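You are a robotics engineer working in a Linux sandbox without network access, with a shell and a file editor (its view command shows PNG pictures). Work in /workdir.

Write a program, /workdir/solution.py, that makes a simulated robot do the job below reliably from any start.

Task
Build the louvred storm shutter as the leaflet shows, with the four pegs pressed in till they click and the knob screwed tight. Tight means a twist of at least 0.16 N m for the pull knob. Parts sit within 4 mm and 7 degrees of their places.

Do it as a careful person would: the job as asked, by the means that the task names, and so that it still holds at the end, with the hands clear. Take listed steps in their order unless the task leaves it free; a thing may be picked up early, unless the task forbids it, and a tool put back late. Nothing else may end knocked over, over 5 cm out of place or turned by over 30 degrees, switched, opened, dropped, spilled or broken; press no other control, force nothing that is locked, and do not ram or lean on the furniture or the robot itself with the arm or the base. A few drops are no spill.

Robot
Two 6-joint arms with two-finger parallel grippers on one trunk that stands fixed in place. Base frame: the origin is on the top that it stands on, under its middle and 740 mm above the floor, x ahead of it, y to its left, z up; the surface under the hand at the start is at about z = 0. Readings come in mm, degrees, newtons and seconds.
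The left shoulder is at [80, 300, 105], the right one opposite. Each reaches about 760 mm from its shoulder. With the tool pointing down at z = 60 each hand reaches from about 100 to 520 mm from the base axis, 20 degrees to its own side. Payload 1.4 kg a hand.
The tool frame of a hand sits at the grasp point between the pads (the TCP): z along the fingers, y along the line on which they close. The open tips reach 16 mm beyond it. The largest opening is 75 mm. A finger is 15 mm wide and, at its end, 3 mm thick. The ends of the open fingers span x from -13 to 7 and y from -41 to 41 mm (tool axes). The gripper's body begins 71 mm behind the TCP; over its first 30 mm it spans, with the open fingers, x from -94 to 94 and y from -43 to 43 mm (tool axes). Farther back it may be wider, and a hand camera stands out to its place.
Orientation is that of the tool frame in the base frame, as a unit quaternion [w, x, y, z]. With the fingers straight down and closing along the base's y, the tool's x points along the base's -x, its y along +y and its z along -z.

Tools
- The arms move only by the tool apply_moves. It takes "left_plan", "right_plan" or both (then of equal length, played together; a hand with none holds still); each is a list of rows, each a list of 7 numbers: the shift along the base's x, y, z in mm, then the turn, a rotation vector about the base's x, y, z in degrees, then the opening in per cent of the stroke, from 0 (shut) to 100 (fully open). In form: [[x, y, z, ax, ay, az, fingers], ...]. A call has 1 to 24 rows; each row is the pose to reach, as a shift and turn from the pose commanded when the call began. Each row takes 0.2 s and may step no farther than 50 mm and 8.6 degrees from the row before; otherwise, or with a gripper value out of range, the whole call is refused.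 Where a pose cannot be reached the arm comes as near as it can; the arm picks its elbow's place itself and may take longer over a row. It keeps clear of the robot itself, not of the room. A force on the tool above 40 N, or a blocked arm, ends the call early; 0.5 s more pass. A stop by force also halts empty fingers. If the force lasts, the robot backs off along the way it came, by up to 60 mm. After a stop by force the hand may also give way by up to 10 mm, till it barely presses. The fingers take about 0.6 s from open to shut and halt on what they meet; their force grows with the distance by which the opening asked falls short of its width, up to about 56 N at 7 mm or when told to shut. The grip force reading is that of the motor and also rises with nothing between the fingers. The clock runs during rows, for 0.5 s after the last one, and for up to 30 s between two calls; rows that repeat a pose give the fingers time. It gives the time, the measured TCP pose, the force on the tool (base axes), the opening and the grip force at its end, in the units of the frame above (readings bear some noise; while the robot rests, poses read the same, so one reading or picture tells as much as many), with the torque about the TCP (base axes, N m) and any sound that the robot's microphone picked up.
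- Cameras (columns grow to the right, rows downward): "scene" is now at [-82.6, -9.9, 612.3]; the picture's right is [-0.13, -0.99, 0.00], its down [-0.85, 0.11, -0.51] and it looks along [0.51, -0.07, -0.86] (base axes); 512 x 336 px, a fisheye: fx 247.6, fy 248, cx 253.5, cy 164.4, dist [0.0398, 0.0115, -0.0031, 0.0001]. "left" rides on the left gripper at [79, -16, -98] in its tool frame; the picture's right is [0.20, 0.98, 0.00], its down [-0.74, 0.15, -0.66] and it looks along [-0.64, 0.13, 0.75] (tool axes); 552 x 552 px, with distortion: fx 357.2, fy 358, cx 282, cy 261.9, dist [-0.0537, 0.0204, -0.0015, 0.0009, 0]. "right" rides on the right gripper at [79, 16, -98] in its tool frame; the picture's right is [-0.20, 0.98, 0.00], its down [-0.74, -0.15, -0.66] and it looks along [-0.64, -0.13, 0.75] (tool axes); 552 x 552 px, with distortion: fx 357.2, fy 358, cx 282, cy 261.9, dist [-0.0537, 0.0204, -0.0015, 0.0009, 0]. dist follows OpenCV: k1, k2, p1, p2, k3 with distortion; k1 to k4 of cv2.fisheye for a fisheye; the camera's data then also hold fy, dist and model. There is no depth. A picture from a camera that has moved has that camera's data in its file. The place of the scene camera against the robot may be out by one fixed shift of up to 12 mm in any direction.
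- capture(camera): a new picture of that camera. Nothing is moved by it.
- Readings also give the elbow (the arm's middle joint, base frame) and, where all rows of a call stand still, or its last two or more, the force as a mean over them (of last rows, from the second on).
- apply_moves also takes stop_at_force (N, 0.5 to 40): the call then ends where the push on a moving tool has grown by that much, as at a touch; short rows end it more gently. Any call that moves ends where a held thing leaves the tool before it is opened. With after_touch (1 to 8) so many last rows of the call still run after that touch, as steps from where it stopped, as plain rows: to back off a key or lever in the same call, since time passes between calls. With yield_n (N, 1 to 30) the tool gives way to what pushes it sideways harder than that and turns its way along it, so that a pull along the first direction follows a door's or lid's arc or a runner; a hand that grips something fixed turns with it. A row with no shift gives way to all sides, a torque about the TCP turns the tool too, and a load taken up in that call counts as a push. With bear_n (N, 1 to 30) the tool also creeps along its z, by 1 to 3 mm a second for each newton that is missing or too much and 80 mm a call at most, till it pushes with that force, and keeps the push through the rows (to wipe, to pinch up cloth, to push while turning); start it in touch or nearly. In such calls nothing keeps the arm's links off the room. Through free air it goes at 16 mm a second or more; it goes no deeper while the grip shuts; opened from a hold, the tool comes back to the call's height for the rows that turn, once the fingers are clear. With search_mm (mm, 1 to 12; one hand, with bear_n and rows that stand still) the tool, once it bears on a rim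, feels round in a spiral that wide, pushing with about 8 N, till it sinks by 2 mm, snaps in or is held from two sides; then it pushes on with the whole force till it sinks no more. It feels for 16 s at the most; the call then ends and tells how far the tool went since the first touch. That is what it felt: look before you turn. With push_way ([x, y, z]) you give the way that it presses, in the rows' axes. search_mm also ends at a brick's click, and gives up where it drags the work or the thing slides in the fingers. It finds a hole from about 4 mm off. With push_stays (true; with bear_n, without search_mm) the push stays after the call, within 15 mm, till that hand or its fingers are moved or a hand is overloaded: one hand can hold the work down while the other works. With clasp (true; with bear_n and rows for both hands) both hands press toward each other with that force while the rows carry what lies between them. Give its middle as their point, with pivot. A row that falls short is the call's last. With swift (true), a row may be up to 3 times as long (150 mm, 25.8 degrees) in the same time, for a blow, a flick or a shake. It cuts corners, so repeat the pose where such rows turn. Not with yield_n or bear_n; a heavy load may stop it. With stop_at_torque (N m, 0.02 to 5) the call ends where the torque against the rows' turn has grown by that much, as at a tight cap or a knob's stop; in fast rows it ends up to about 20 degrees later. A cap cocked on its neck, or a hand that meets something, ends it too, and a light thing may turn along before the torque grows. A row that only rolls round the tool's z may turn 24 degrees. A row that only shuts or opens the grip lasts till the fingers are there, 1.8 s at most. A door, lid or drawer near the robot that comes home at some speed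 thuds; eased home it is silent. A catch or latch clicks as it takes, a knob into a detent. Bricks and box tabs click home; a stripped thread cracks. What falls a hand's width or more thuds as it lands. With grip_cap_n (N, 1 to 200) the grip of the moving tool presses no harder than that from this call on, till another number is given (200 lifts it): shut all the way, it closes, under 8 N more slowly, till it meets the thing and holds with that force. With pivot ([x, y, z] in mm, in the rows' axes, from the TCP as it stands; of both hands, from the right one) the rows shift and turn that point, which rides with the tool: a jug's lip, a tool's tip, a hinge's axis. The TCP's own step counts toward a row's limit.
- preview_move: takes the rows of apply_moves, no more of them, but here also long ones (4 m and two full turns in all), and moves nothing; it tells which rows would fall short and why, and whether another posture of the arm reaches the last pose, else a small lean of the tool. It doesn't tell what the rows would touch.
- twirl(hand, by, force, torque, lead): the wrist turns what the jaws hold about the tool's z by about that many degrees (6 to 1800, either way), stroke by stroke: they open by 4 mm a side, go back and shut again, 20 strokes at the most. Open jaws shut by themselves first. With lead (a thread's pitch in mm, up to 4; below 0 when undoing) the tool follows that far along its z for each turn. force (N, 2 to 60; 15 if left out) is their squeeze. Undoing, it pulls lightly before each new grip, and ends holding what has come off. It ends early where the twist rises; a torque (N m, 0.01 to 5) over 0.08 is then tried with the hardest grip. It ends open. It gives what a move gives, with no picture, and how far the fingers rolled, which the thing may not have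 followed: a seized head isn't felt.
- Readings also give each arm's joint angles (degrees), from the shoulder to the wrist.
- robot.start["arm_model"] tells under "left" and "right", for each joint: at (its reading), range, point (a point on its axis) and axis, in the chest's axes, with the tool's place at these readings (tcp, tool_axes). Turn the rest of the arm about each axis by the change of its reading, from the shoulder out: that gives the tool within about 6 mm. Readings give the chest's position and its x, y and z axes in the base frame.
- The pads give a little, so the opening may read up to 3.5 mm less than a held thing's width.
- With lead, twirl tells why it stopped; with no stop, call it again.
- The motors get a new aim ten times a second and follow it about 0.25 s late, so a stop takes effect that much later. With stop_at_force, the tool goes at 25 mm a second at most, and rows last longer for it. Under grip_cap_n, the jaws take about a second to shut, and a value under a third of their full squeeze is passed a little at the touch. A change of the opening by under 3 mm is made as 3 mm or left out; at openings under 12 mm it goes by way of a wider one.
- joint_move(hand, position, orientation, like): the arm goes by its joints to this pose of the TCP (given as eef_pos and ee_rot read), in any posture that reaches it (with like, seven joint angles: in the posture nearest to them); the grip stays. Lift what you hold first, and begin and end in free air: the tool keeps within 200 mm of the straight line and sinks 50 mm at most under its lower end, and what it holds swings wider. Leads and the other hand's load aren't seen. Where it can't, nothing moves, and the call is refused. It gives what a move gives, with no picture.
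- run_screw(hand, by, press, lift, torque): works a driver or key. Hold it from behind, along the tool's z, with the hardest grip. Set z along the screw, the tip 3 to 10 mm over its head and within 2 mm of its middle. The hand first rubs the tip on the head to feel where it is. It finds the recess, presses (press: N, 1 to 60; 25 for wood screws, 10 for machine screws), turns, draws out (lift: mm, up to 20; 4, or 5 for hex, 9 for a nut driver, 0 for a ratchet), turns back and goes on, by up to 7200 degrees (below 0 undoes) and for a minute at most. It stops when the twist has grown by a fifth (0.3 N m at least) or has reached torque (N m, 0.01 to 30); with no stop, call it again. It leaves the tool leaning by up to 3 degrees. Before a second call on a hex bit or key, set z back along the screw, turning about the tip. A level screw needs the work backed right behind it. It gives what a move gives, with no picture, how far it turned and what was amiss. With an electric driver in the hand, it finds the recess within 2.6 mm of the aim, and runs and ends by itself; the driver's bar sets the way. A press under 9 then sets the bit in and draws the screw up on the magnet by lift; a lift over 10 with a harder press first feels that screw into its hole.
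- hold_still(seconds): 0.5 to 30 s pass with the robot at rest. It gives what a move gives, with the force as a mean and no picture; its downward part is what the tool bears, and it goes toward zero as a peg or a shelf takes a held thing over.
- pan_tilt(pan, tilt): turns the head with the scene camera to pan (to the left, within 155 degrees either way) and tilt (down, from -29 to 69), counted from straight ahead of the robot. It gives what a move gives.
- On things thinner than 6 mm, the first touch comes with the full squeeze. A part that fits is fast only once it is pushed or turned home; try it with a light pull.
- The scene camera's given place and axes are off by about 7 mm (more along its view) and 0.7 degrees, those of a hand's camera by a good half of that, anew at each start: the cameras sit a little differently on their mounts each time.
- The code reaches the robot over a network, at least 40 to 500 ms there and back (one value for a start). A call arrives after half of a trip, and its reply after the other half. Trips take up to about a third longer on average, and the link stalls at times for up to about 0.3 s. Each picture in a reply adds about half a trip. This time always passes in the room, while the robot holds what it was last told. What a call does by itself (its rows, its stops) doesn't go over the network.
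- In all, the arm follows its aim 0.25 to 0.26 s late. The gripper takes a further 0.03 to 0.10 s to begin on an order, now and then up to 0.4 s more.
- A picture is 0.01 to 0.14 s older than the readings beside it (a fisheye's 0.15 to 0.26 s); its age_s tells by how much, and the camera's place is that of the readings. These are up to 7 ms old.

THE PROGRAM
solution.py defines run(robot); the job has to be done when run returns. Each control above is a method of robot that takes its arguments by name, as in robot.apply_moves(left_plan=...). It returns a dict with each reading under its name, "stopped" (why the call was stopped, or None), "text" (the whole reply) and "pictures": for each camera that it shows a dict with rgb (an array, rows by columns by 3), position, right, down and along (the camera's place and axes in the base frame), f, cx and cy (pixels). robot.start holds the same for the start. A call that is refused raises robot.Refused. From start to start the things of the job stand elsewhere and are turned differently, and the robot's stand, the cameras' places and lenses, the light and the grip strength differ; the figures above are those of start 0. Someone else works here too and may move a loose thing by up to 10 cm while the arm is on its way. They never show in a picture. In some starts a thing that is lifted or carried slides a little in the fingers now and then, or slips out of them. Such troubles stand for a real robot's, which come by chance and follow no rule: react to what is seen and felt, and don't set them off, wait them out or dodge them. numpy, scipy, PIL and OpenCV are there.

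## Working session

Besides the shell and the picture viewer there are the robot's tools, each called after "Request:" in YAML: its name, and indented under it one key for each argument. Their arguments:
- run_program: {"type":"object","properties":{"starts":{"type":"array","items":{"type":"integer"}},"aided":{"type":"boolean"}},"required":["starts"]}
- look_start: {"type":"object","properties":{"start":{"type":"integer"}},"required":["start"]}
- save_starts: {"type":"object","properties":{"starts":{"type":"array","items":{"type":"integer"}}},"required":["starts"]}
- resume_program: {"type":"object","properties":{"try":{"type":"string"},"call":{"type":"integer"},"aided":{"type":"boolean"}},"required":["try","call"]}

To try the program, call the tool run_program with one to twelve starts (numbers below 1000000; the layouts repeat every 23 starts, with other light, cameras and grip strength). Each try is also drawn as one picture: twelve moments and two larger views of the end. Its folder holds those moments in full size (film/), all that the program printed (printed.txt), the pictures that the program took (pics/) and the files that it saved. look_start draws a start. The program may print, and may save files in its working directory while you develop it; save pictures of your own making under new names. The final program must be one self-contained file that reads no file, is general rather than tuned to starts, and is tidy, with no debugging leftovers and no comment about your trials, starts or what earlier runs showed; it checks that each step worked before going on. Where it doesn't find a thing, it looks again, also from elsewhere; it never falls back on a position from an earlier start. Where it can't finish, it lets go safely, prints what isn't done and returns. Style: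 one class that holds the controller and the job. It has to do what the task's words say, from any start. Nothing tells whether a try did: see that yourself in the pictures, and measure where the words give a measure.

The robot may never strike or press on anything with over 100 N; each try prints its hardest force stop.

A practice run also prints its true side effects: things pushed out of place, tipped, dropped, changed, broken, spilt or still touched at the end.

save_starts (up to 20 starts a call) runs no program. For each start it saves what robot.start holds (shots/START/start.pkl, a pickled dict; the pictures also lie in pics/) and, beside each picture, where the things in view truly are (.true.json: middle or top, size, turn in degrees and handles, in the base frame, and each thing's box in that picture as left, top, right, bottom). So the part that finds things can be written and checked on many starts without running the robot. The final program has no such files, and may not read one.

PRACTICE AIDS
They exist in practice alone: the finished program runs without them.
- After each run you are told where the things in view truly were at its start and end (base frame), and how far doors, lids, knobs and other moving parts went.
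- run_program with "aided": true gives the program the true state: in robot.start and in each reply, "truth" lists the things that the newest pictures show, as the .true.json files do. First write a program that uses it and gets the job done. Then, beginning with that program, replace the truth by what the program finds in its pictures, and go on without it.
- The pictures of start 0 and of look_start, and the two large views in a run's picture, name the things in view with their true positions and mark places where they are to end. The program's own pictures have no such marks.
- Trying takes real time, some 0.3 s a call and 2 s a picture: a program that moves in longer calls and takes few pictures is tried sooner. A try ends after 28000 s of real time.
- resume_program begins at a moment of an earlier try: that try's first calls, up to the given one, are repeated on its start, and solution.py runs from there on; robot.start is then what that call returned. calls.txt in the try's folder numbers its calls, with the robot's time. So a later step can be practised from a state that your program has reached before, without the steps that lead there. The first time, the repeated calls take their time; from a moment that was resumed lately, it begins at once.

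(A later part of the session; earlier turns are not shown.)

View /workdir/v/a.png

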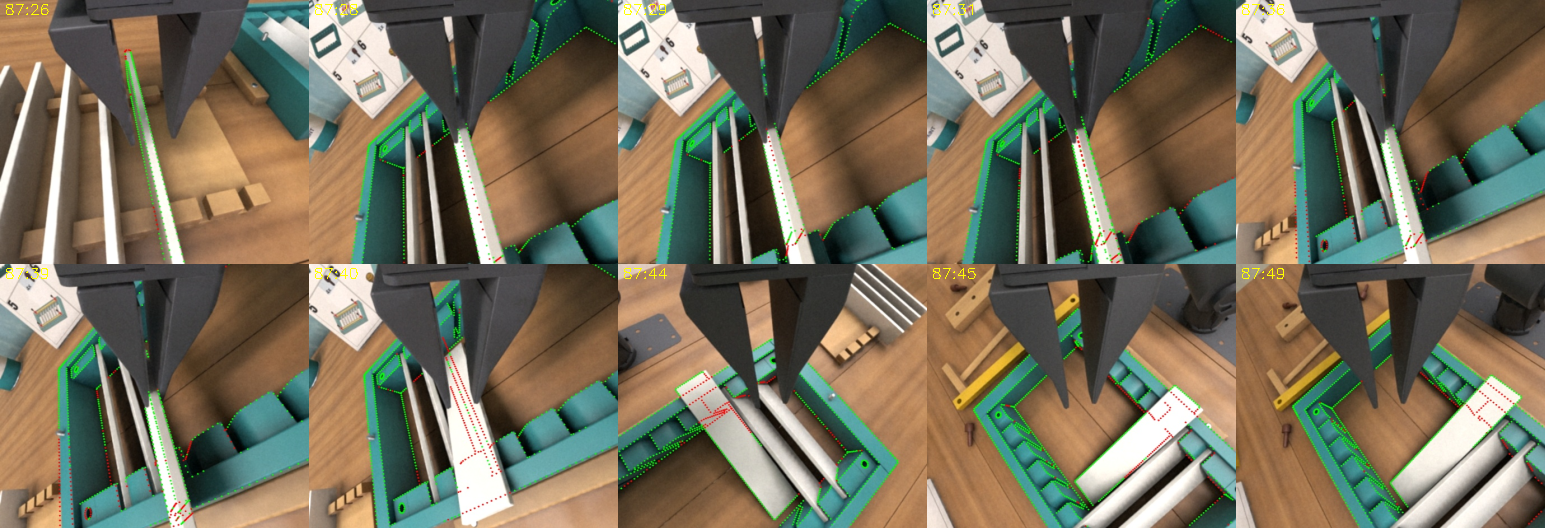

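```bash
cd /workdir/dev; wc -l p*.py dbg.py; cat p6_seeing.py
```

```text
   212 p1_geom.py
   257 p2_old.py
   286 p2_vision.py
   148 p3_things.py
   191 p4_arm.py
   284 p5_motion.py
   379 p6_seeing.py
   288 p7_job.py
   371 p8_build.py
   128 dbg.py
  2544 total

    # ------------------------------------------------------------ measuring with the hands' cameras

    def gripper(self, arm):
        key = arm.hand, round(arm.width)
        if key not in self.grippers:
            self.grippers[key] = Shape("dark", gripper_solids(*key), 2.0)
        return self.grippers[key]

    def photograph(self, arm):
        data = self.robot.capture(camera=arm.hand)["pictures"][arm.hand]
        picture = Picture(data, arm.pose() @ arm.mount, self.balances.get(arm.hand))
        self.balances[arm.hand] = picture.balance
        return picture

    def find_mount(self, arm, picture):
        """Places the camera on its gripper by the fingers' outline, the camera's place being the better known."""
        mount = picture.pose = nominal_mount(arm.hand)
        lever = carried(-mount[:3, 3])
        doubt = lever @ spread(mount, 4, 0.3) @ lever.T
        starts = np.vstack([np.zeros(3), 6 * np.eye(3), -6 * np.eye(3)])
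        fits = [picture.fit(self.gripper(arm), np.eye(4), doubt, reach=30, start=shift(s)) for s in starts]
        best = max(fits, key=lambda fit: fit.count)
        best = picture.fit(self.gripper(arm), np.eye(4), doubt, reach=6, start=best.pose)
        arm.mount = inverse(best.pose) @ mount
        picture.pose = arm.pose() @ arm.mount
        return best.count > 80

    def screens(self, picture, thing):
        """The shapes and poses of whatever may hide a part of the thing."""
        eye, near = picture.pose[:3, 3], []
        sight = unit(thing.pose[:3, 3] - eye)
        for each in self.things:
            to = each.pose[:3, 3] - eye
            if (each is not thing and each.shape not in (TRUNK, WALL, HOLDER, REST) and (each.sure or each.shape is not BLOCK)
                    and length(cross(to, sight)) < each.shape.radius + thing.shape.radius):
                near.append((each.shape, each.pose))
        return near + [(self.gripper(arm), arm.pose()) for arm in self.arms]

    def best_fit(self, picture, thing, doubt, tries=16, start=None):
        """Fits the thing from its pose or a start and, while that is poor, from others that the doubt allows."""
        others, scale = self.screens(picture, thing), [1, 1, 1] + [thing.shape.radius / 80] * 3
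        mm = math.sqrt(np.linalg.eigvalsh(doubt * np.outer(scale, scale))[-1])
        pixels = mm * picture.K[0, 0] / length(thing.pose[:3, 3] - picture.pose[:3, 3])
        reach = min(max(2.5 * pixels, 7.0), 30.0)
        fit = picture.fit(thing.shape, thing.pose, doubt, others, reach if start is None else 6, start)
        for _ in range(min(int(pixels / 1.5), tries)):
            if fit.share > 0.8 and fit.count > thing.shape.enough:
                break
            start = nudged(thing.pose, self.random.multivariate_normal(np.zeros(6), doubt))
            fit = max(fit, picture.fit(thing.shape, thing.pose, doubt, others, reach, start), key=Fit.worth)
        return fit

    def measure(self, arm, picture, thing, doubt, share=0.55, start=None):
        """Fits the thing in a hand's picture, and divides the correction between it and the arm's errors.

        doubt is the covariance of the thing's own pose. Gives the fit, or None if the thing is not there.
        """
        slopes = arm.slopes(thing.pose[:3, 3]) * (thing is not arm.load)
        total = slopes @ arm.doubt @ slopes.T + doubt
        fit = self.best_fit(picture, thing, total, start=start)
        if thing.shape in (SLAT, STRIP) and thing not in self.seated() and fit.ends < 0.6 and fit.share > 0.3:
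            along, others, slid = np.append(fit.pose[:3, 0], np.zeros(3)), self.screens(picture, thing), fit
            slack = np.outer(along, along) * 25 ** 2
            for mm in sorted(range(-57, 58, 3) if fit.amiss > 4 else (-18, -9, 9, 18), key=abs):
                trial = picture.fit(thing.shape, thing.pose, total + slack, others, 5.9, nudged(fit.pose, along * mm))
                if trial.ends > max(fit.ends + 0.2, 0.4) and trial.worth() > slid.worth():
                    slid = trial
                if slid.ends > 0.8:
                    break
            if slid is not fit:
                fit, doubt, total = slid, doubt + slack, total + slack
        if fit.share < share or fit.count < thing.shape.enough / (2 if thing is arm.load else 1):
            return None
        seen = inverse(picture.pose) @ fit.pose
        for _ in range(2):
            pull = np.linalg.solve(total, gap(thing.pose, picture.pose @ seen))
            if thing is not self.frame:
                thing.pose, thing.sure = nudged(thing.pose, doubt @ pull), True
            for each in self.arms:
                if each.load is thing:
                    each.hold = inverse(each.pose()) @ thing.pose
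            arm.correct(-arm.doubt @ slopes.T @ pull)
            picture.pose = arm.pose() @ arm.mount
        gain = fit.evidence @ np.linalg.inv(np.eye(6) + total @ fit.evidence)
        arm.doubt -= arm.doubt @ slopes.T @ gain @ slopes @ arm.doubt
        arm.doubt = (arm.doubt + arm.doubt.T) / 2
        return fit

    def see_frame(self, arm, picture):
        return self.measure(arm, picture, self.frame, spread(self.frame.pose, 0.15, 0.04))

    def see_load(self, arm, picture):
        """Measures how the load sits in the fingers, between whose pads it can slide and turn."""
        T = arm.pose()
        lever = carried(arm.load.pose[:3, 3] - apply(T, PAD))
        for loose, share in ((1, 0.72), (4, 0.75), (1, 0.55), (4, 0.6)):
            doubt = spread(T, [2 * loose, 0.3, 2 * loose], [0.6 * loose ** 2, 2 * loose, 0.4])
            if self.measure(arm, picture, arm.load, lever @ doubt @ lever.T, share):
                return True
        return False

    def viewpoint(self, arm, points, distance, avoid=()):
        """Joint angles from which the hand's camera has a free view of the points, or None."""
        point = points.mean(0)
        camera = combined([shift(-Z * distance * far) for far in (0.7, 1.0, 1.3, 1.7)], fan(X, (-20, 0, 20)),
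                          turn(Y * 20) @ shift(-arm.mount[:3, 3]))
        tools = combined(shift(point), fan(Z, range(0, 360, 30)), fan(Y, (-5, -20, -35, -50, -65)), DOWN,
                         fan(Z, range(0, 360, 45)), camera)
        postures, cameras = arm.joints(tools, rough=True), tools @ arm.mount
        sights, local = point - cameras[:, :3, 3], (points - cameras[:, None, :3, 3]) @ cameras[:, :3, :3]
        far, outside = np.linalg.norm(sights, axis=1), np.abs(local[..., :2] / local[..., 2:] + [0, 0.35]) - [0.65, 0.3]
        costs = (4 * np.abs(far / distance - 1) + 4 * sights[:, 2] / far + np.linalg.norm(postures - arm.q, axis=1) / 100
                 + 10 * np.maximum(outside, 0).max((1, 2)) + 4 * np.abs(local[..., 0] / local[..., 2]).min(1))
        for used in avoid:
            costs += 3 * np.exp(-np.linalg.norm(postures - used, axis=1) / 50)
        usable, room = np.flatnonzero(joint_room(postures) > 8), self.room(arm)
        big = [thing for thing in self.things if thing.shape in (LEAFLET, TRUNK, FRAME)]
        for n in usable[np.argsort(costs[usable])][:200]:
            if (all(thing.shape.hit(thing.pose, point - sights[n], sights[n:n + 1] / far[n])[0][0] > far[n] - 3
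                    for thing in big) and room.clearance(postures[n], arm.width, arm.cargo()) > 35):
                return postures[n]
        return None

    def calibrate(self, arm):
        """Learns the camera's mount and the arm's errors from several views of the frame."""
        used, good, mounted = [], 0, False
        for distance in (300, 230, 260, 200, 330, 280, 240):
            goal = self.viewpoint(arm, self.frame.pose[None, :3, 3] + RAIL_TOP * Z, distance, used)
            if goal is None:
                continue
            used.append(goal)
            self.travel(arm, goal)
            picture = self.photograph(arm)
            mounted = mounted or self.find_mount(arm, picture)
            good += mounted and self.see_frame(arm, picture) is not None
            if good == 3:
                return
        raise Setback(f"the {arm.hand} camera does not make out the frame")

    # ------------------------------------------------------------ finding things

    def all_of(self, kind):
        return [thing for thing in self.things if thing.shape is kind]

    def seated(self):
        return [seat.part for seat in self.seats]

    def loose(self, kind):
        """The known parts of a kind that are neither in their seats nor in a hand."""
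        taken = self.seated() + [arm.load for arm in self.arms]
        return [part for part in self.all_of(kind) if part not in taken]

    def forget(self, part):
        self.things.remove(part)
        self.mirages.append(part)

    def lose(self, part):
        """Forgets a part that has to be found again before any other of its kind is used."""
        self.forget(part)
        self.lost.add(part.shape)

    def on_frame(self, point):
        return (np.abs(apply(inverse(self.frame.pose), point)[:2]) < [120, 175]).all()

    def plan_view(self, picture, colour, level):
        """A map of how surely the cells at this height show the colour where no known thing accounts for it."""
        cells, eye = MAP + level * Z, picture.pose[:3, 3]
        pixels = picture.project(cells)
        shown = picture.shows(pixels, 1) & self.bench & (np.linalg.norm(cells - eye, axis=2) < 3 * (eye[2] - level))
        view = np.where(shown, picture.sample(picture.mask(colour), pixels), np.float32(0.15))
        marked = (view > 0.2) & (colour != "wood")
        balls = np.vstack([arm.balls(arm.q, arm.width)[0 if picture.fisheye else TOOL_BALLS:] for arm in self.arms])
        points, centres = cells[marked], balls[:, :3] - eye
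        ahead = (points - eye) @ centres.T / np.linalg.norm(points - eye, axis=1)[:, None]
        covered = ((ahead > 0) & ((centres ** 2).sum(1) - ahead ** 2 < (balls[:, 3] + 3) ** 2)).any(1)
        for thing in self.things:
            if thing.shape in (LEAFLET, TRUNK):
                covered |= picture.hidden(points, [(thing.shape, thing.pose)], 0, 12 if thing.shape is LEAFLET else 35)
            elif thing.shape.colour == colour:
                covered |= picture.hidden(points, [(thing.shape, thing.pose)], -200, 4)
        view[marked] *= ~covered
        return view

    def matches(self, view, kind, rest):
        """For each cell of the map: how well the kind's outline fits there at best, and at which heading."""
        scores, headings = np.zeros_like(view), np.zeros_like(view)
        x, y, wide, high = cv2.boundingRect(cv2.erode((view > 0.4).astype(np.uint8), np.ones((2, 2))))
        border = int(kind.radius / CELL / 2) + 10
        window = np.s_[max(y - border, 0):y + high + border, max(x - border, 0):x + wide + border]
        for yaw in np.arange(-90, 270 if kind is PEG else 90, max(2.5, 400 / kind.radius)) if wide else ():
            score = cv2.filter2D(view[window], -1, kind.footprint(turn(Z * yaw) @ rest, CELL))
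            headings[window][score > scores[window]] = yaw
            scores[window] = np.maximum(scores[window], score)
        return scores, headings

    def make_out(self, arm, picture, kind, place):
        """The part that a hand's picture shows at a place on the map, on the bench or on something; or None."""
        eye, spot, trials = picture.pose[:3, 3], place[:3, 3], []
        rise, room = (eye - spot) / (eye[2] - spot[2]), Room(None, self.things)
        variants, perches = fan(Z, range(0, 360, 60 if kind is KNOB else 360)), [(0, 0), (14, 0), (RAIL_TOP, 0)]
        if not kind.round:
            variants = [shift(X * mm) for mm in (0, -10, 10, -22, 22)]
            perches += [(lift, side * math.degrees(lift / kind.radius)) for lift in (6, RAIL_TOP / 2) for side in (1, -1)]
        for variant, (lift, tilt), rest in itertools.product(variants, perches, kind.rests):
            pose = place @ variant @ turn(Y * tilt) @ rest
            pose[:3, 3] += rise * (rest[2, 3] + lift - spot[2]) - Z * rest[2, 3]
            thing = Thing(kind, pose)
            doubt = thing.doubt(4) if kind.round else thing.doubt(7) + spread(pose, 0, [10 * bool(tilt), 0, 0])
            doubt[:3, :3] += np.outer(rise, rise) * (8 if lift else 1) ** 2
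            fit = self.best_fit(picture, thing, doubt, 3)
            afloat = lift > 0 and room.distances(apply(fit.pose, kind.points)).min() > 6
            worth = fit.worth() * (1 + fit.ends) * (1 - 0.08 * (lift > 0) - (0.4 if kind.round else 0.1) * afloat)
            trials.append((worth * (fit.count > 2.5 * kind.enough), len(trials), thing, doubt, fit))
            if min(fit.share, fit.ends) > 0.88 and trials[-1][0]:
                break
        worth, _, thing, doubt, fit = max(trials)
        fit = worth and fit.share > 0.55 and self.measure(arm, picture, thing, doubt, start=fit.pose)
        if not fit:
            return None
        thing.ground()
        whole = picture.shows(picture.project(thing.bounds())).all()
        thing.shaky = not kind.round and not (whole and fit.share > 0.75 and fit.ends > 0.6)
        return thing

    def spot(self, picture, kind, arm=None):
        """Adds the missing things of a kind that a picture shows: roughly, or closely in one from the arm."""
        if len(self.all_of(kind)) == kind.count:
            return
        rest = kind.rests[0]
        corners = apply(rest, kind.corners)
        level = rest[2, 3] if kind in PARTS else corners[:, 2].max()
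        scores, headings = self.matches(self.plan_view(picture, "bright" if kind is RACK else kind.colour, level), kind, rest)
        for mirage in self.mirages:
            if mirage.shape is kind and not arm:
                scores[np.linalg.norm(MAP - mirage.pose[:3, 3], axis=2) < 30] *= 0.6
        for _ in range(kind.count + 3):
            cell = np.unravel_index(scores.argmax(), scores.shape)
            if scores[cell] < 0.27 or len(self.all_of(kind)) == kind.count:
                return
            place = shift(MAP[cell]) @ turn(Z * headings[cell])
            thing = self.make_out(arm, picture, kind, shift(level * Z) @ place) if arm else Thing(kind, place @ rest)
            local, margin = apply(inverse(place), MAP)[..., :2], 8 if arm else 20
            if thing is None:
                scores[np.linalg.norm(local, axis=2) < 4 + kind.radius / 6] = 0
            else:
                thing.score = scores[cell]
                scores[((local > corners.min(0)[:2] - margin) & (local < corners.max(0)[:2] + margin)).all(2)] = 0
                self.things.append(thing)

    def spot_again(self, arm, picture, part):
        """Looks all over a close picture for a part that is not where it was thought to be; gives whether it is in it."""
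        self.things.remove(part)
        known, part.sure = len(self.things), False
        self.spot(picture, part.shape, arm)
        found = self.things[known:]
        for each in found:
            each.shaky &= length(each.pose[:3, 3] - part.pose[:3, 3]) > 20
        self.things += [] if found else [part]
        return bool(found)

    def overview(self):
        """A picture of the whole bench from the scene camera, with the arms raised out of its way."""
        pan, azimuth = next(self.outlooks)
        for arm in self.arms:
            if self.frame is None:
                self.follow(arm, [arm.q - [0, 20 * (arm.q[1] > 0), 0, 0, 0, 0], RAISED])
            else:
                self.travel(arm, np.append(azimuth, RAISED[1:]))
        self.robot.pan_tilt(pan=pan, tilt=56)
        self.robot.hold_still(seconds=0.5)
        data = self.robot.capture(camera="scene")["pictures"]["scene"]
        return Picture(data, pose_of(data["position"], data["right"], data["along"]))

    def find_room(self, picture):
        """Finds the bench's ends, with the wall at the right one, and the leaflet that stands at its back."""
        self.things, self.bench = self.things[:1], np.ones_like(self.bench)
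        wood = self.plan_view(picture, "wood", 0)[(MAP[:, 0, 0] > 150) & (MAP[:, 0, 0] < 600)].mean(0)
        ends = MAP[0, np.convolve(wood > 0.5, np.ones(9), "same") > 4, 1]
        if len(ends) < 2:
            raise Setback("the bench is not to be seen")
        self.bench = (MAP[..., 1] > ends[0] + 10) & (MAP[..., 1] < ends[-1] - 10)
        self.bench &= Room(None, self.things).distances(MAP.reshape(-1, 3)).reshape(self.bench.shape) > 10
        self.things.append(Thing(WALL, shift(ends[0] * Y)))
        white = (self.plan_view(picture, "white", 0) > 0.5) & (MAP[..., 0] > 380)
        white = cv2.morphologyEx(white.astype(np.uint8), cv2.MORPH_OPEN, np.ones((5, 5)))
        hulls = [cv2.convexHull(each) for each in cv2.findContours(white, cv2.RETR_EXTERNAL, cv2.CHAIN_APPROX_NONE)[0]]
        if hulls:
            columns, rows = cv2.approxPolyDP(max(hulls, key=cv2.contourArea), 5, True)[:, 0].T
            corners = MAP[rows, columns]
            a, b = max(zip(corners, np.roll(corners, -1, 0)), key=lambda edge: edge[1][1] - edge[0][1])
            if length(b - a) > 250:
                self.things.append(Thing(LEAFLET, pose_of((a + b) / 2, a - b, Z) @ turn(X * -30)))

    def find_frame(self, picture):
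        """Places the frame on the bench, and gives by how much the camera has it too high."""
        self.spot(picture, FRAME)
        for frame in self.all_of(FRAME):
            rise = unit(picture.pose[:3, 3] - frame.pose[:3, 3])
            doubt = spread(frame.pose, 6, [0.5, 0.5, 3])
            doubt[:3, :3] += np.outer(rise, rise) * 15 ** 2
            fit = self.best_fit(picture, frame, doubt)
            if fit.share > 0.4:
                self.frame, frame.pose = frame, pose_of(fit.pose[:3, 3] * [1, 1, 0], fit.pose[:3, 0], Z)
                self.things += [Thing(BATTENS, frame.pose), Thing(STUD, frame.pose)]
                return fit.pose[2, 3]
        raise Setback("the frame is not to be seen")

    def survey(self):
        """Finds the room, the frame and whatever else the scene camera shows."""
        picture = self.overview()
        if self.frame is None:
            self.find_room(picture)
            self.scene_error = self.find_frame(picture)
        picture.pose[2, 3] -= self.scene_error
        for kind in (STRIP, PEG, KNOB) + (() if self.slots else (RACK,)):
            self.spot(picture, kind)
        for kind in (BLOCK, REST):
            known = self.all_of(kind)
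            self.things = [thing for thing in self.things if thing.shape is not kind]
            self.spot(picture, kind)
            if known and (known[0].sure or all(thing.score < known[0].score for thing in self.all_of(kind))):
                self.things = [thing for thing in self.things if thing.shape is not kind] + known

    def unpack(self, rack):
        """Takes note of the single slats in the rack and of their holder."""
        self.things.remove(rack)
        self.slots = [rack.pose @ slot for slot in RACK_SLOTS]
        self.things += [Thing(HOLDER, rack.pose)] + [Thing(SLAT, slot) for slot in self.slots]

    def face(self, points, distance):
        """Points a free hand's camera at the points, from a fresh side; gives that arm, or None."""
        for arm in sorted(self.arms, key=lambda arm: length(points.mean(0) - arm_base(arm.hand))):
            goal = None if arm.load else self.viewpoint(arm, points, distance, arm.views[-2:])
            if goal is not None:
                arm.views.append(goal)
                self.travel(arm, goal)
                return arm
        return None

    def look_at(self, point, distance, target=None):
        """Looks at a point with a free hand's camera, and brings the things round it up to date."""
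        arm = self.face(target.bounds() if target else point[None], distance)
        if arm is None:
            return
        picture = self.photograph(arm)
        self.see_frame(arm, picture)
        for thing in [thing for kind in (RACK, *PARTS, BLOCK, REST) for thing in self.loose(kind)]:
            middle = thing.pose[None, :3, 3]
            plain = (picture.shows(picture.project(middle), 60)[0] and length(middle - point) < 200
                     and not picture.hidden(middle + 5 * Z, self.screens(picture, thing), 12, 3)[0])
            if thing is target or plain and (thing.shape.round or thing.shape in (BLOCK, REST)):
                vague = thing.shape in (STRIP, PEG, KNOB) and not thing.sure
                if not vague and self.measure(arm, picture, thing, thing.doubt(3 if thing.sure else 8)):
                    if thing.shape is RACK:
                        self.unpack(thing)
                elif thing.shape not in (BLOCK, REST):
                    self.forget(thing)
        for kind in PARTS if self.slots else PARTS[1:]:
            self.spot(picture, kind, arm)
        for slat in [Thing(SLAT, slot) for slot in self.slots]:
            if (len(self.all_of(SLAT)) < SLAT.count and all(length(gap(slat.pose, each.pose)[:3]) > 15 for each in self.all_of(SLAT))
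                    and self.measure(arm, picture, slat, slat.doubt(3))):
                self.things.append(slat)

    def seek(self, kind):
        """Looks for a missing part: where one was last, then from above, then close up all over the bench."""
        known = len(self.loose(kind))
        points = [point + 10 * Z for point in MAP[60:380:95, 50::100][self.bench[60:380:95, 50::100]]]
        last = next((part for part in reversed(self.mirages) if part.shape is kind), self.frame)
        near = last.pose[:3, 3] * [1, 1, 0] + 10 * Z
        for point in [near, None, near + RAIL_TOP * Z, *sorted(points, key=lambda point: length(point - near))]:
            if point is None:
                self.survey()
            else:
                self.look_at(point, 280)
            if len(self.loose(kind)) > known:
                return
        raise Setback(f"a {kind.name} is nowhere to be seen")
```

```bash
cd /workdir/dev; cat p8_build.py
```

```text
    # ------------------------------------------------------------ seating the parts

    def sight(self, arm, strict=True):
        """Measures the load against the frame; gives whether the frame was made out."""
        picture = self.photograph(arm)
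        if not self.see_load(arm, picture) and strict:
            raise Setback(f"the {arm.hand} camera does not make out the {arm.load.shape.name} in the hand")
        return self.see_frame(arm, picture) is not None

    def line_up(self, arm, goal, tolerance):
        """Brings the load to the goal by eye; a fine approach follows a coarse one, which has to show the frame."""
        seen = tolerance < 2
        for count in range(6):
            seen |= self.sight(arm)
            corners = arm.load.shape.corners
            miss = np.linalg.norm(apply(arm.load.pose, corners) - apply(goal, corners), axis=1).max()
            print('  miss', round(miss, 1), gap(arm.load.pose, goal))
            self.settle(arm, goal @ inverse(arm.hold), min(max(tolerance / 2, 0.8), 2))
            if length(gap(arm.load.pose, goal)[:3]) > 10:
                break
            if seen and miss < tolerance + 0.4 * count:
                return
        raise Setback(f"the {arm.load.shape.name} does not line up")

    def lower(self, arm, goal, up, pace=0.25):
        """Takes the load to the goal, and gives by how much it stays short of it."""
        self.glide(arm, goal @ inverse(arm.hold), pace, free=False)
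        print('  lowered', gap(goal, arm.load.pose))
        return (arm.load.pose[:3, 3] - goal[:3, 3]) @ up

    def deepest(self, arm, home, up, opening, least):
        """How far short of home the load has to be let go, for the fingers to open freely."""
        room = self.room(arm)
        return next((short for short in np.arange(least, 20, 0.5)
                     if room.clearance(arm.joints(shift(up * short) @ home @ inverse(arm.hold)), opening) > 1), 20)

    def leave(self, arm, seat, opening):
        """Lets the load go in its seat."""
        seat.part = arm.load
        self.let_go(arm, opening)

    def gauge(self, arm, part, doubt):
        """Measures a part against the frame; gives whether it was made out."""
        picture = self.photograph(arm)
        self.see_frame(arm, picture)
        return self.measure(arm, picture, part, doubt) is not None

    def inspect(self, seat, arm=None):
        """Measures the part in the seat, if need be from other sides; one that is too far off counts as loose.

        A peg that is not to be made out is left for the fingers to find.
        """
        part, doubt = seat.part, SEATED[seat.kind][0]
        for view in range(4):
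            if view or arm is None:
                arm = self.face(part.bounds(), 200 if part.shape.round else 280) or arm or self.arms[0]
            if self.gauge(arm, part, spread(seat.home, *doubt) + part.doubt(2.5 * view + 0.1)):
                print('  seated', seat.misfit(part))
                if seat.holds(part):
                    return
                if view:
                    break
        else:
            if seat.kind is PEG and part.sure:
                return
            self.lose(part)
        seat.part, seat.done = None, False
        raise Setback(f"the {part.shape.name} is not in its seat")

    def insert_slat(self, arm, seat, goal):
        """Dips one end of the slat between the rails and draws it against its rail, so that the other end clears."""
        slat, up = arm.load, seat.up
        home = seat.home @ inverse(seat.pose) @ goal
        under = -home[:3, 1] * np.sign(home[2, 1])

        def staged(end, short, ahead, lean, sink):
            return nudged(home, np.append(short * up + ahead * end + sink * under, lean * cross(up, end)))

        ends = np.outer([1, -1], home[:3, 0] * np.sign(inverse(arm.hold)[0, 3]))
        end = min(ends, key=lambda end: self.ease(arm, staged(end, 72, -3, 5, 1) @ inverse(arm.hold)) - end @ ends[0] / 2)
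        self.travel(arm, arm.joints(staged(end, 72, -3, 5, 1) @ inverse(arm.hold)))
        for _ in range(3):
            self.line_up(arm, staged(end, 68, -3, 5, 1), 6)
            for stage in ((56, -3, 5, 1), (56, 5.5, 5, 1), (46, 4, 0, 1.5), (30, 0.5, 0, 0.5)):
                self.lower(arm, staged(end, *stage), up, 0.2)
            self.sight(arm, self.fussy)
            shorts = (apply(slat.pose @ inverse(home), home[:3, 3] + 98 * ends) - home[:3, 3]) @ up
            print('  now', gap(home, slat.pose), shorts)
            if shorts.max() < 39:
                break
            self.lower(arm, staged(end, 68, 0, 0, 0), up)
        else:
            raise Setback("the slat does not go into its slots")
        self.lower(arm, shift(up * self.deepest(arm, home, up, 12, 8)) @ home, up)
        self.leave(arm, seat, 14)
        slat.pose = home
        self.rise(arm, 50 * up)

    def lay_strip(self, arm, seat, goal):
        """Sets the strip's near end down, draws it against the end rail, and then lowers the far end."""
        strip, home = arm.load, seat.home @ inverse(seat.pose) @ goal
        near = home[:3, 0] * np.sign(inverse(arm.hold)[0, 3])
        inward = unit((self.frame.pose[:3, 3] - home[:3, 3]) * [1, 1, 0])
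        heel = shift(home[:3, 3] + 147 * near - 6 * Z)

        def staged(rise, ahead, aside, lean):
            return shift(rise * Z + ahead * near + aside * inward) @ heel @ turn(cross(Z, near) * lean) @ inverse(heel) @ home

        self.travel(arm, arm.joints(staged(40, -5, 3, 3) @ inverse(arm.hold)))
        for _ in range(3):
            self.line_up(arm, staged(18, -5, 3, 3), 3)
            for stage in ((1.5, -5, 3, 3), (1.5, 4, 2.5, 3), (2, 3.5, 2.5, -0.7), (2, 2, 0.3, -0.7)):
                self.lower(arm, staged(*stage), Z, 0.15)
            self.sight(arm, self.fussy)
            ends = apply(strip.pose @ inverse(home), heel[:3, 3] - np.outer([0, 294], near))
            print('  now', gap(home, strip.pose), ends[:, 2])
            if ends[:, 2].max() < RAIL_TOP - 2.3:
                break
            self.lower(arm, staged(18, 0, 3, 3), Z)
        else:
            raise Setback("the cover strip does not go down between the rails")
        self.leave(arm, seat, 28)
        strip.pose = home
        self.glide(arm, shift(45 * Z + 25 * near) @ arm.pose(), 0.5)

    def strip_offset(self, arm, seat):
        """Measures by how much the strip's hole lies beside the frame's hole at a peg's seat."""
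        strip, loose = seat.beneath[0].part, self.attempt if arm.load else 4
        self.gauge(arm, strip, spread(strip.pose, [0.7, 0.7, 0.2], [0.2, 0.05, 0.2]) * loose)
        holes = apply(strip.pose, np.outer([-136.2, 136.2], X))
        return min((holes - seat.home[:3, 3]) * [1, 1, 0], key=length)

    def pecks(self, arm):
        """Level shifts at which to try for a hole; most lie along the camera's view, where it judges worst."""
        across = arm.pose()[:3, 1] * [1, 1, 0]
        return PECKS @ [cross(across, Z), across]

    def find_hole(self, arm, home, short):
        """With the peg through the strip, feels for the frame's hole; if in doubt, it ends where that should be."""
        for peck in [*self.pecks(arm)[:7], 0 * Z]:
            self.settle(arm, shift(peck + Z * 16) @ home @ inverse(arm.hold), 0.8)
            self.lower(arm, shift(peck + Z * short) @ home, Z, 0.08)
            self.sight(arm, False)
            print('  in hole', short, gap(home, arm.load.pose))
            if arm.load.pose[2, 3] - home[2, 3] < max(PEG_STARTED, short + 1.5):
                return

    def start_peg(self, arm, seat, goal):
        """Feeds the peg through the strip's hole, pecking round if need be, and stands it in the frame's."""
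        peg, home = arm.load, seat.home @ inverse(seat.pose) @ goal
        self.travel(arm, arm.joints(shift(Z * 60) @ home @ inverse(arm.hold)))
        self.line_up(arm, shift(Z * 42) @ home, 8)
        self.clicked = False
        offset = self.strip_offset(arm, seat)
        print('  offset', offset)
        for peck in offset + self.pecks(arm):
            self.line_up(arm, shift(peck + Z * 30) @ home, 1.2)
            stuck = self.lower(arm, shift(peck + Z * 15) @ home, Z, 0.08)
            if stuck < 4 or stuck < 8 and self.lower(arm, shift(peck + Z * 12) @ home, Z, 0.08) < 6:
                break
            self.lower(arm, shift(peck + Z * 28) @ home, Z)
        else:
            raise Setback("the peg does not find the strip's hole")
        self.find_hole(arm, home, self.deepest(arm, home, Z, 24, 8))
        self.leave(arm, seat, 28)
        peg.pose = shift(Z * 10) @ home
        self.glide(arm, shift(Z * 15) @ arm.pose() @ shift(-30 * Z), 0.4)

    def press_peg(self, seat):
        """Takes the peg's head from above and presses it straight down, harder and harder till it clicks."""
        peg, options = seat.part, []
        for arm in self.arms:
            room = self.room(arm, [peg])
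            for roll, grasp in itertools.product(ROLLS, PEG_PRESSES):
                T = seat.home @ roll @ grasp.pose
                effort = self.effort(arm, room, T, [35 * Z], 30)
                if effort < math.inf:
                    levers = (carried(seat.home[:3, 3] - T[:3, 3]) @ jacobian(arm.hand, arm.joints(T)))[2]
                    effort += 2 * np.abs(levers[3:]).sum() + angle(T[:3, 2], -Z) / 10
                    options.append((effort, arm, grasp, T, levers))
        if not options:
            raise Setback("no hand can press the peg")
        _, arm, grasp, T, levers = min(options, key=lambda option: option[0])
        print('  press with', arm.hand, _, angle(T[:3, 2], -Z), levers)
        arm.opening = 30
        self.travel(arm, arm.joints(shift(40 * Z) @ T))
        self.gauge(arm, peg, spread(peg.pose, 1, 2))
        proud = seat.misfit(peg)[2]
        print('  proud', proud, gap(seat.home, peg.pose))
        self.glide(arm, shift(Z * proud) @ T)
        self.settle(arm, shift(Z * proud) @ T)
        self.close_on(arm, peg, grasp)
        print('  width', arm.width)
        if proud > PEG_STARTED:
            seat.part, home = None, pose_of(seat.home[:3, 3], peg.pose[:3, 0], Z)
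            self.find_hole(arm, home, 8)
            seat.part, T = peg, home @ inverse(arm.hold)
        arm.load = None
        for newtons in range(4, 29, 3):
            height, clicked = gap(T, arm.pose())[2], self.clicked
            q = arm.joints(shift(Z * (height - 1)) @ T)
            lead = np.degrees(-newtons * np.degrees(levers) / 1000 / arm.STIFFNESS)
            reply = self.sweep(arm, [q + arm.lag(q, np.sign(lead) * (np.abs(lead) > 0.1)) + lead], 0.2)
            print('  press', newtons, gap(T, arm.pose()), reply[arm.hand + '_wrist_force'])
            if clicked or gap(T, arm.pose())[2] < -7:
                break
        self.sweep(arm, [arm.q], 0.5)
        self.grip(arm, 30)
        self.glide(arm, shift(35 * Z) @ T, free=False)
        if not self.clicked and (self.fussy or proud > 1):
            arm.barred.append(arm.joints(T))
            raise Setback("the peg has not clicked")
        peg.pose = seat.home
        if self.gauge(arm, peg, spread(peg.pose, [1, 1, 3], 1)) and seat.misfit(peg)[2] > 3.5 and self.fussy:
            raise Setback("the peg stands proud")
        print('  seated', seat.misfit(peg))

    def stroke(self, arm, seat):
        """The longest run of tool poses, 5 degrees apart, by which the arm can turn the knob on its stud."""
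        upright = pose_of(seat.home[:3, 3] + KNOB_GRIP * Z, arm_base(arm.hand) - seat.home[:3, 3], -Z)
        tools, room = upright @ fan(Z, range(-150, 151, 5)), self.room(arm, self.all_of(KNOB))
        free = [self.effort(arm, room, T, [6 * Z], 44) < math.inf for T in tools]
        runs = [[n for n, _ in run] for usable, run in itertools.groupby(enumerate(free), lambda each: each[1]) if usable]
        tools = tools[max(runs, key=len, default=[])]
        ends = np.flatnonzero(self.ease(arm, shift(35 * Z) @ tools) < math.inf)
        return tools[ends[0]:ends[-1] + 1] if len(ends) else tools[:0]

    def roll(self, arm, tools, height, free=False):
        """Takes the tool through these poses, raised by the height; gives the torque then felt about the vertical."""
        reply = self.follow(arm, [arm.joints(shift(height * Z) @ T) for T in tools], free=free)
        return abs(reply[arm.hand + "_torque"][2])

    def start_knob(self, arm, seat, goal):
        """Sets the knob on its stud, turns it back to find the thread, and then gives it a first turn."""
        knob, tools = arm.load, self.stroke(arm, seat)
        if len(tools) < 10:
            raise Setback("the hand has no room to turn the knob")
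        first = int(np.argmin(self.ease(arm, shift(35 * Z) @ tools) - tools[:, :3, 0] @ self.frame.pose[:3, 1]))
        home = pose_of(seat.home[:3, 3], (tools[first] @ arm.hold)[:3, 0], Z)
        self.make_way(arm, arm.joints(tools, rough=True))
        self.travel(arm, arm.joints(shift(Z * 35) @ home @ inverse(arm.hold)))
        self.line_up(arm, shift(Z * 25) @ home, 8)
        self.line_up(arm, shift(Z * 14) @ home, 1.2)
        for peck in 1.2 * np.array([0 * X, 0 * X, X, -X, Y, -Y]):
            self.settle(arm, shift(peck + Z * 11) @ home @ inverse(arm.hold), 0.6)
            self.lower(arm, shift(peck + Z * 3) @ home, Z, 0.08)
            self.sight(arm, self.fussy)
            print('  on stud', gap(home, knob.pose))
            if knob.pose[2, 3] - home[2, 3] < 7.5:
                break
        else:
            raise Setback("the knob does not find its stud")
        turns = tools @ inverse(tools[first]) @ home @ inverse(arm.hold)
        self.roll(arm, turns[first::-1], 4)
        self.roll(arm, turns, 3.5)
        self.leave(arm, seat, 44)
        knob.pose = shift(Z * 5.5) @ home
        self.glide(arm, shift(Z * 25) @ arm.pose())

    def screw_knob(self, seat):
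        """Runs the knob down with a light grip that slips at the end, then turns it firmly till it is tight."""
        knob = seat.part
        arm, tools = max(((arm, self.stroke(arm, seat)) for arm in self.arms), key=lambda option: len(option[1]))
        if len(tools) < 10:
            raise Setback("no hand has room to turn the knob")
        arm.opening, before, friction, firm = 44, math.inf, 0.0, 0
        self.make_way(arm, arm.joints(tools, rough=True))
        self.travel(arm, arm.joints(shift(32 * Z) @ tools[0]))
        for _ in range(3600 // (5 * len(tools)) + 4):
            if not self.gauge(arm, knob, spread(seat.home, [0.3, 0.3, 1], 0.5)):
                raise Setback("the knob is not to be made out on its stud")
            height = seat.misfit(knob)[2]
            firm += firm > 0 or height < 2 and before - height < len(tools) / 180
            before = height
            self.settle(arm, shift(height * Z) @ tools[0], 2)
            self.grip(arm, 0, grip_cap_n=15 if not firm else 45 if firm < 3 else 200)
            for piece in np.array_split(np.arange(1, len(tools)), len(tools) // 3 if firm else 1):
                twist = self.roll(arm, tools[piece], height - 0.5) - friction
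                print('  twist', round(height, 2), firm, round(twist, 2), friction)
                if firm and twist > TIGHT:
                    break
            self.grip(arm, 44)
            felt = self.roll(arm, tools[piece[-1]::-1], height, free=True)
            friction = friction if firm else felt
            if firm and twist > TIGHT:
                self.rise(arm, 30 * Z)
                return
        raise Setback("the knob does not come tight")

    # ------------------------------------------------------------ the job

    def lay_out_seats(self):
        """The seats in the leaflet's order."""
        F, lean = self.frame.pose, turn(X * SLOT_LEAN)
        slats = [Seat(f"slat {n + 1}", SLAT, F @ shift([0, 102 - SLOT_PITCH * n, 23.9]) @ lean, (F @ lean)[:3, 2], 10, 62)
                 for n in range(SLAT.count)]
        strips = [Seat(f"cover strip {n + 1}", STRIP, F @ shift([x, 0, COMB_TOP + 6]) @ turn(Z * 90), Z, 5, 40, slats)
                  for n, x in enumerate((89.25, -89.25))]
        pegs = [Seat(f"peg {n + 1}", PEG, F @ shift(hole + 19.6 * Z), Z, 13, 45, [strips[n // 2]])
                for n, hole in enumerate(PEG_HOLES)]
        self.seats = [*slats, *strips, *pegs, Seat("knob", KNOB, F @ shift([0, 159, RAIL_TOP + 14.8]), Z, 5, 35)]

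    def recover(self, afresh):
        """After a setback: notes a part that was lost, gets the hands out of harm's way and, if asked, empties them."""
        for arm in self.arms:
            if arm.load and arm.width < arm.grasp.width - 4.5:
                self.lose(arm.load)
                arm.load = None
            with contextlib.suppress(Setback):
                if arm.pose()[2, 3] < 100:
                    self.rise(arm, 50 * (Z if arm.load and arm.load.shape.round else steepest(arm.pose())))
            with contextlib.suppress(Setback):
                if arm.load and afresh:
                    self.set_aside(arm)

    def fill(self, seat):
        """Does one step of the leaflet, from whatever state an earlier attempt at it has left."""
        arm, idle = None, not any(arm.load for arm in self.arms)
        for below in seat.beneath:
            covered = any(above.part for above in self.seats if below in above.beneath)
            if not below.done or idle and self.attempt > 3 and not covered:
                self.fill(below)
        if idle and seat.part is None:
            if seat.kind is PEG:
                print('  offset before', self.strip_offset(self.face(seat.home[None, :3, 3], 200) or self.arms[0], seat))
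            seat.part = next(filter(seat.holds, self.candidates(seat.kind)), None)
        if seat.part is None:
            insert = {SLAT: self.insert_slat, STRIP: self.lay_strip, PEG: self.start_peg, KNOB: self.start_knob}[seat.kind]
            arm, goal = self.fetch(seat)
            insert(arm, seat, goal)
        self.inspect(seat, arm)
        if seat.kind is PEG:
            self.press_peg(seat)
        if seat.kind is KNOB:
            self.screw_knob(seat)
        seat.done = True

    def persist(self, step, *arguments, tries=12):
        for count in range(1, tries + 1):
            self.attempt, self.fussy = count, count < 5
            try:
                return step(*arguments)
            except Setback as setback:
                print('SETBACK', setback)
                self.recover(afresh=count % 3 == 0)
                if count == tries:
                    raise

    def prepare(self):
        for arm in self.arms:
            self.reset_aim(arm)
        self.persist(self.survey)
        self.lay_out_seats()
        for arm in self.arms:
            self.persist(self.calibrate, arm)

    def build(self):
        try:
            self.prepare()
            for last, seat in zip(self.seats[:1] + self.seats, self.seats):
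                if seat.kind is not last.kind:
                    self.persist(self.survey)
                if not seat.done:
                    self.persist(self.fill, seat)
            print("The shutter is built.")
        except Setback as setback:
            print(f"Not done, as {setback}:", ", ".join(seat.name for seat in self.seats if not seat.done) or "all steps")
        for arm in self.arms:
            with contextlib.suppress(Setback):
                self.persist(self.travel, arm, RAISED, tries=3)
```

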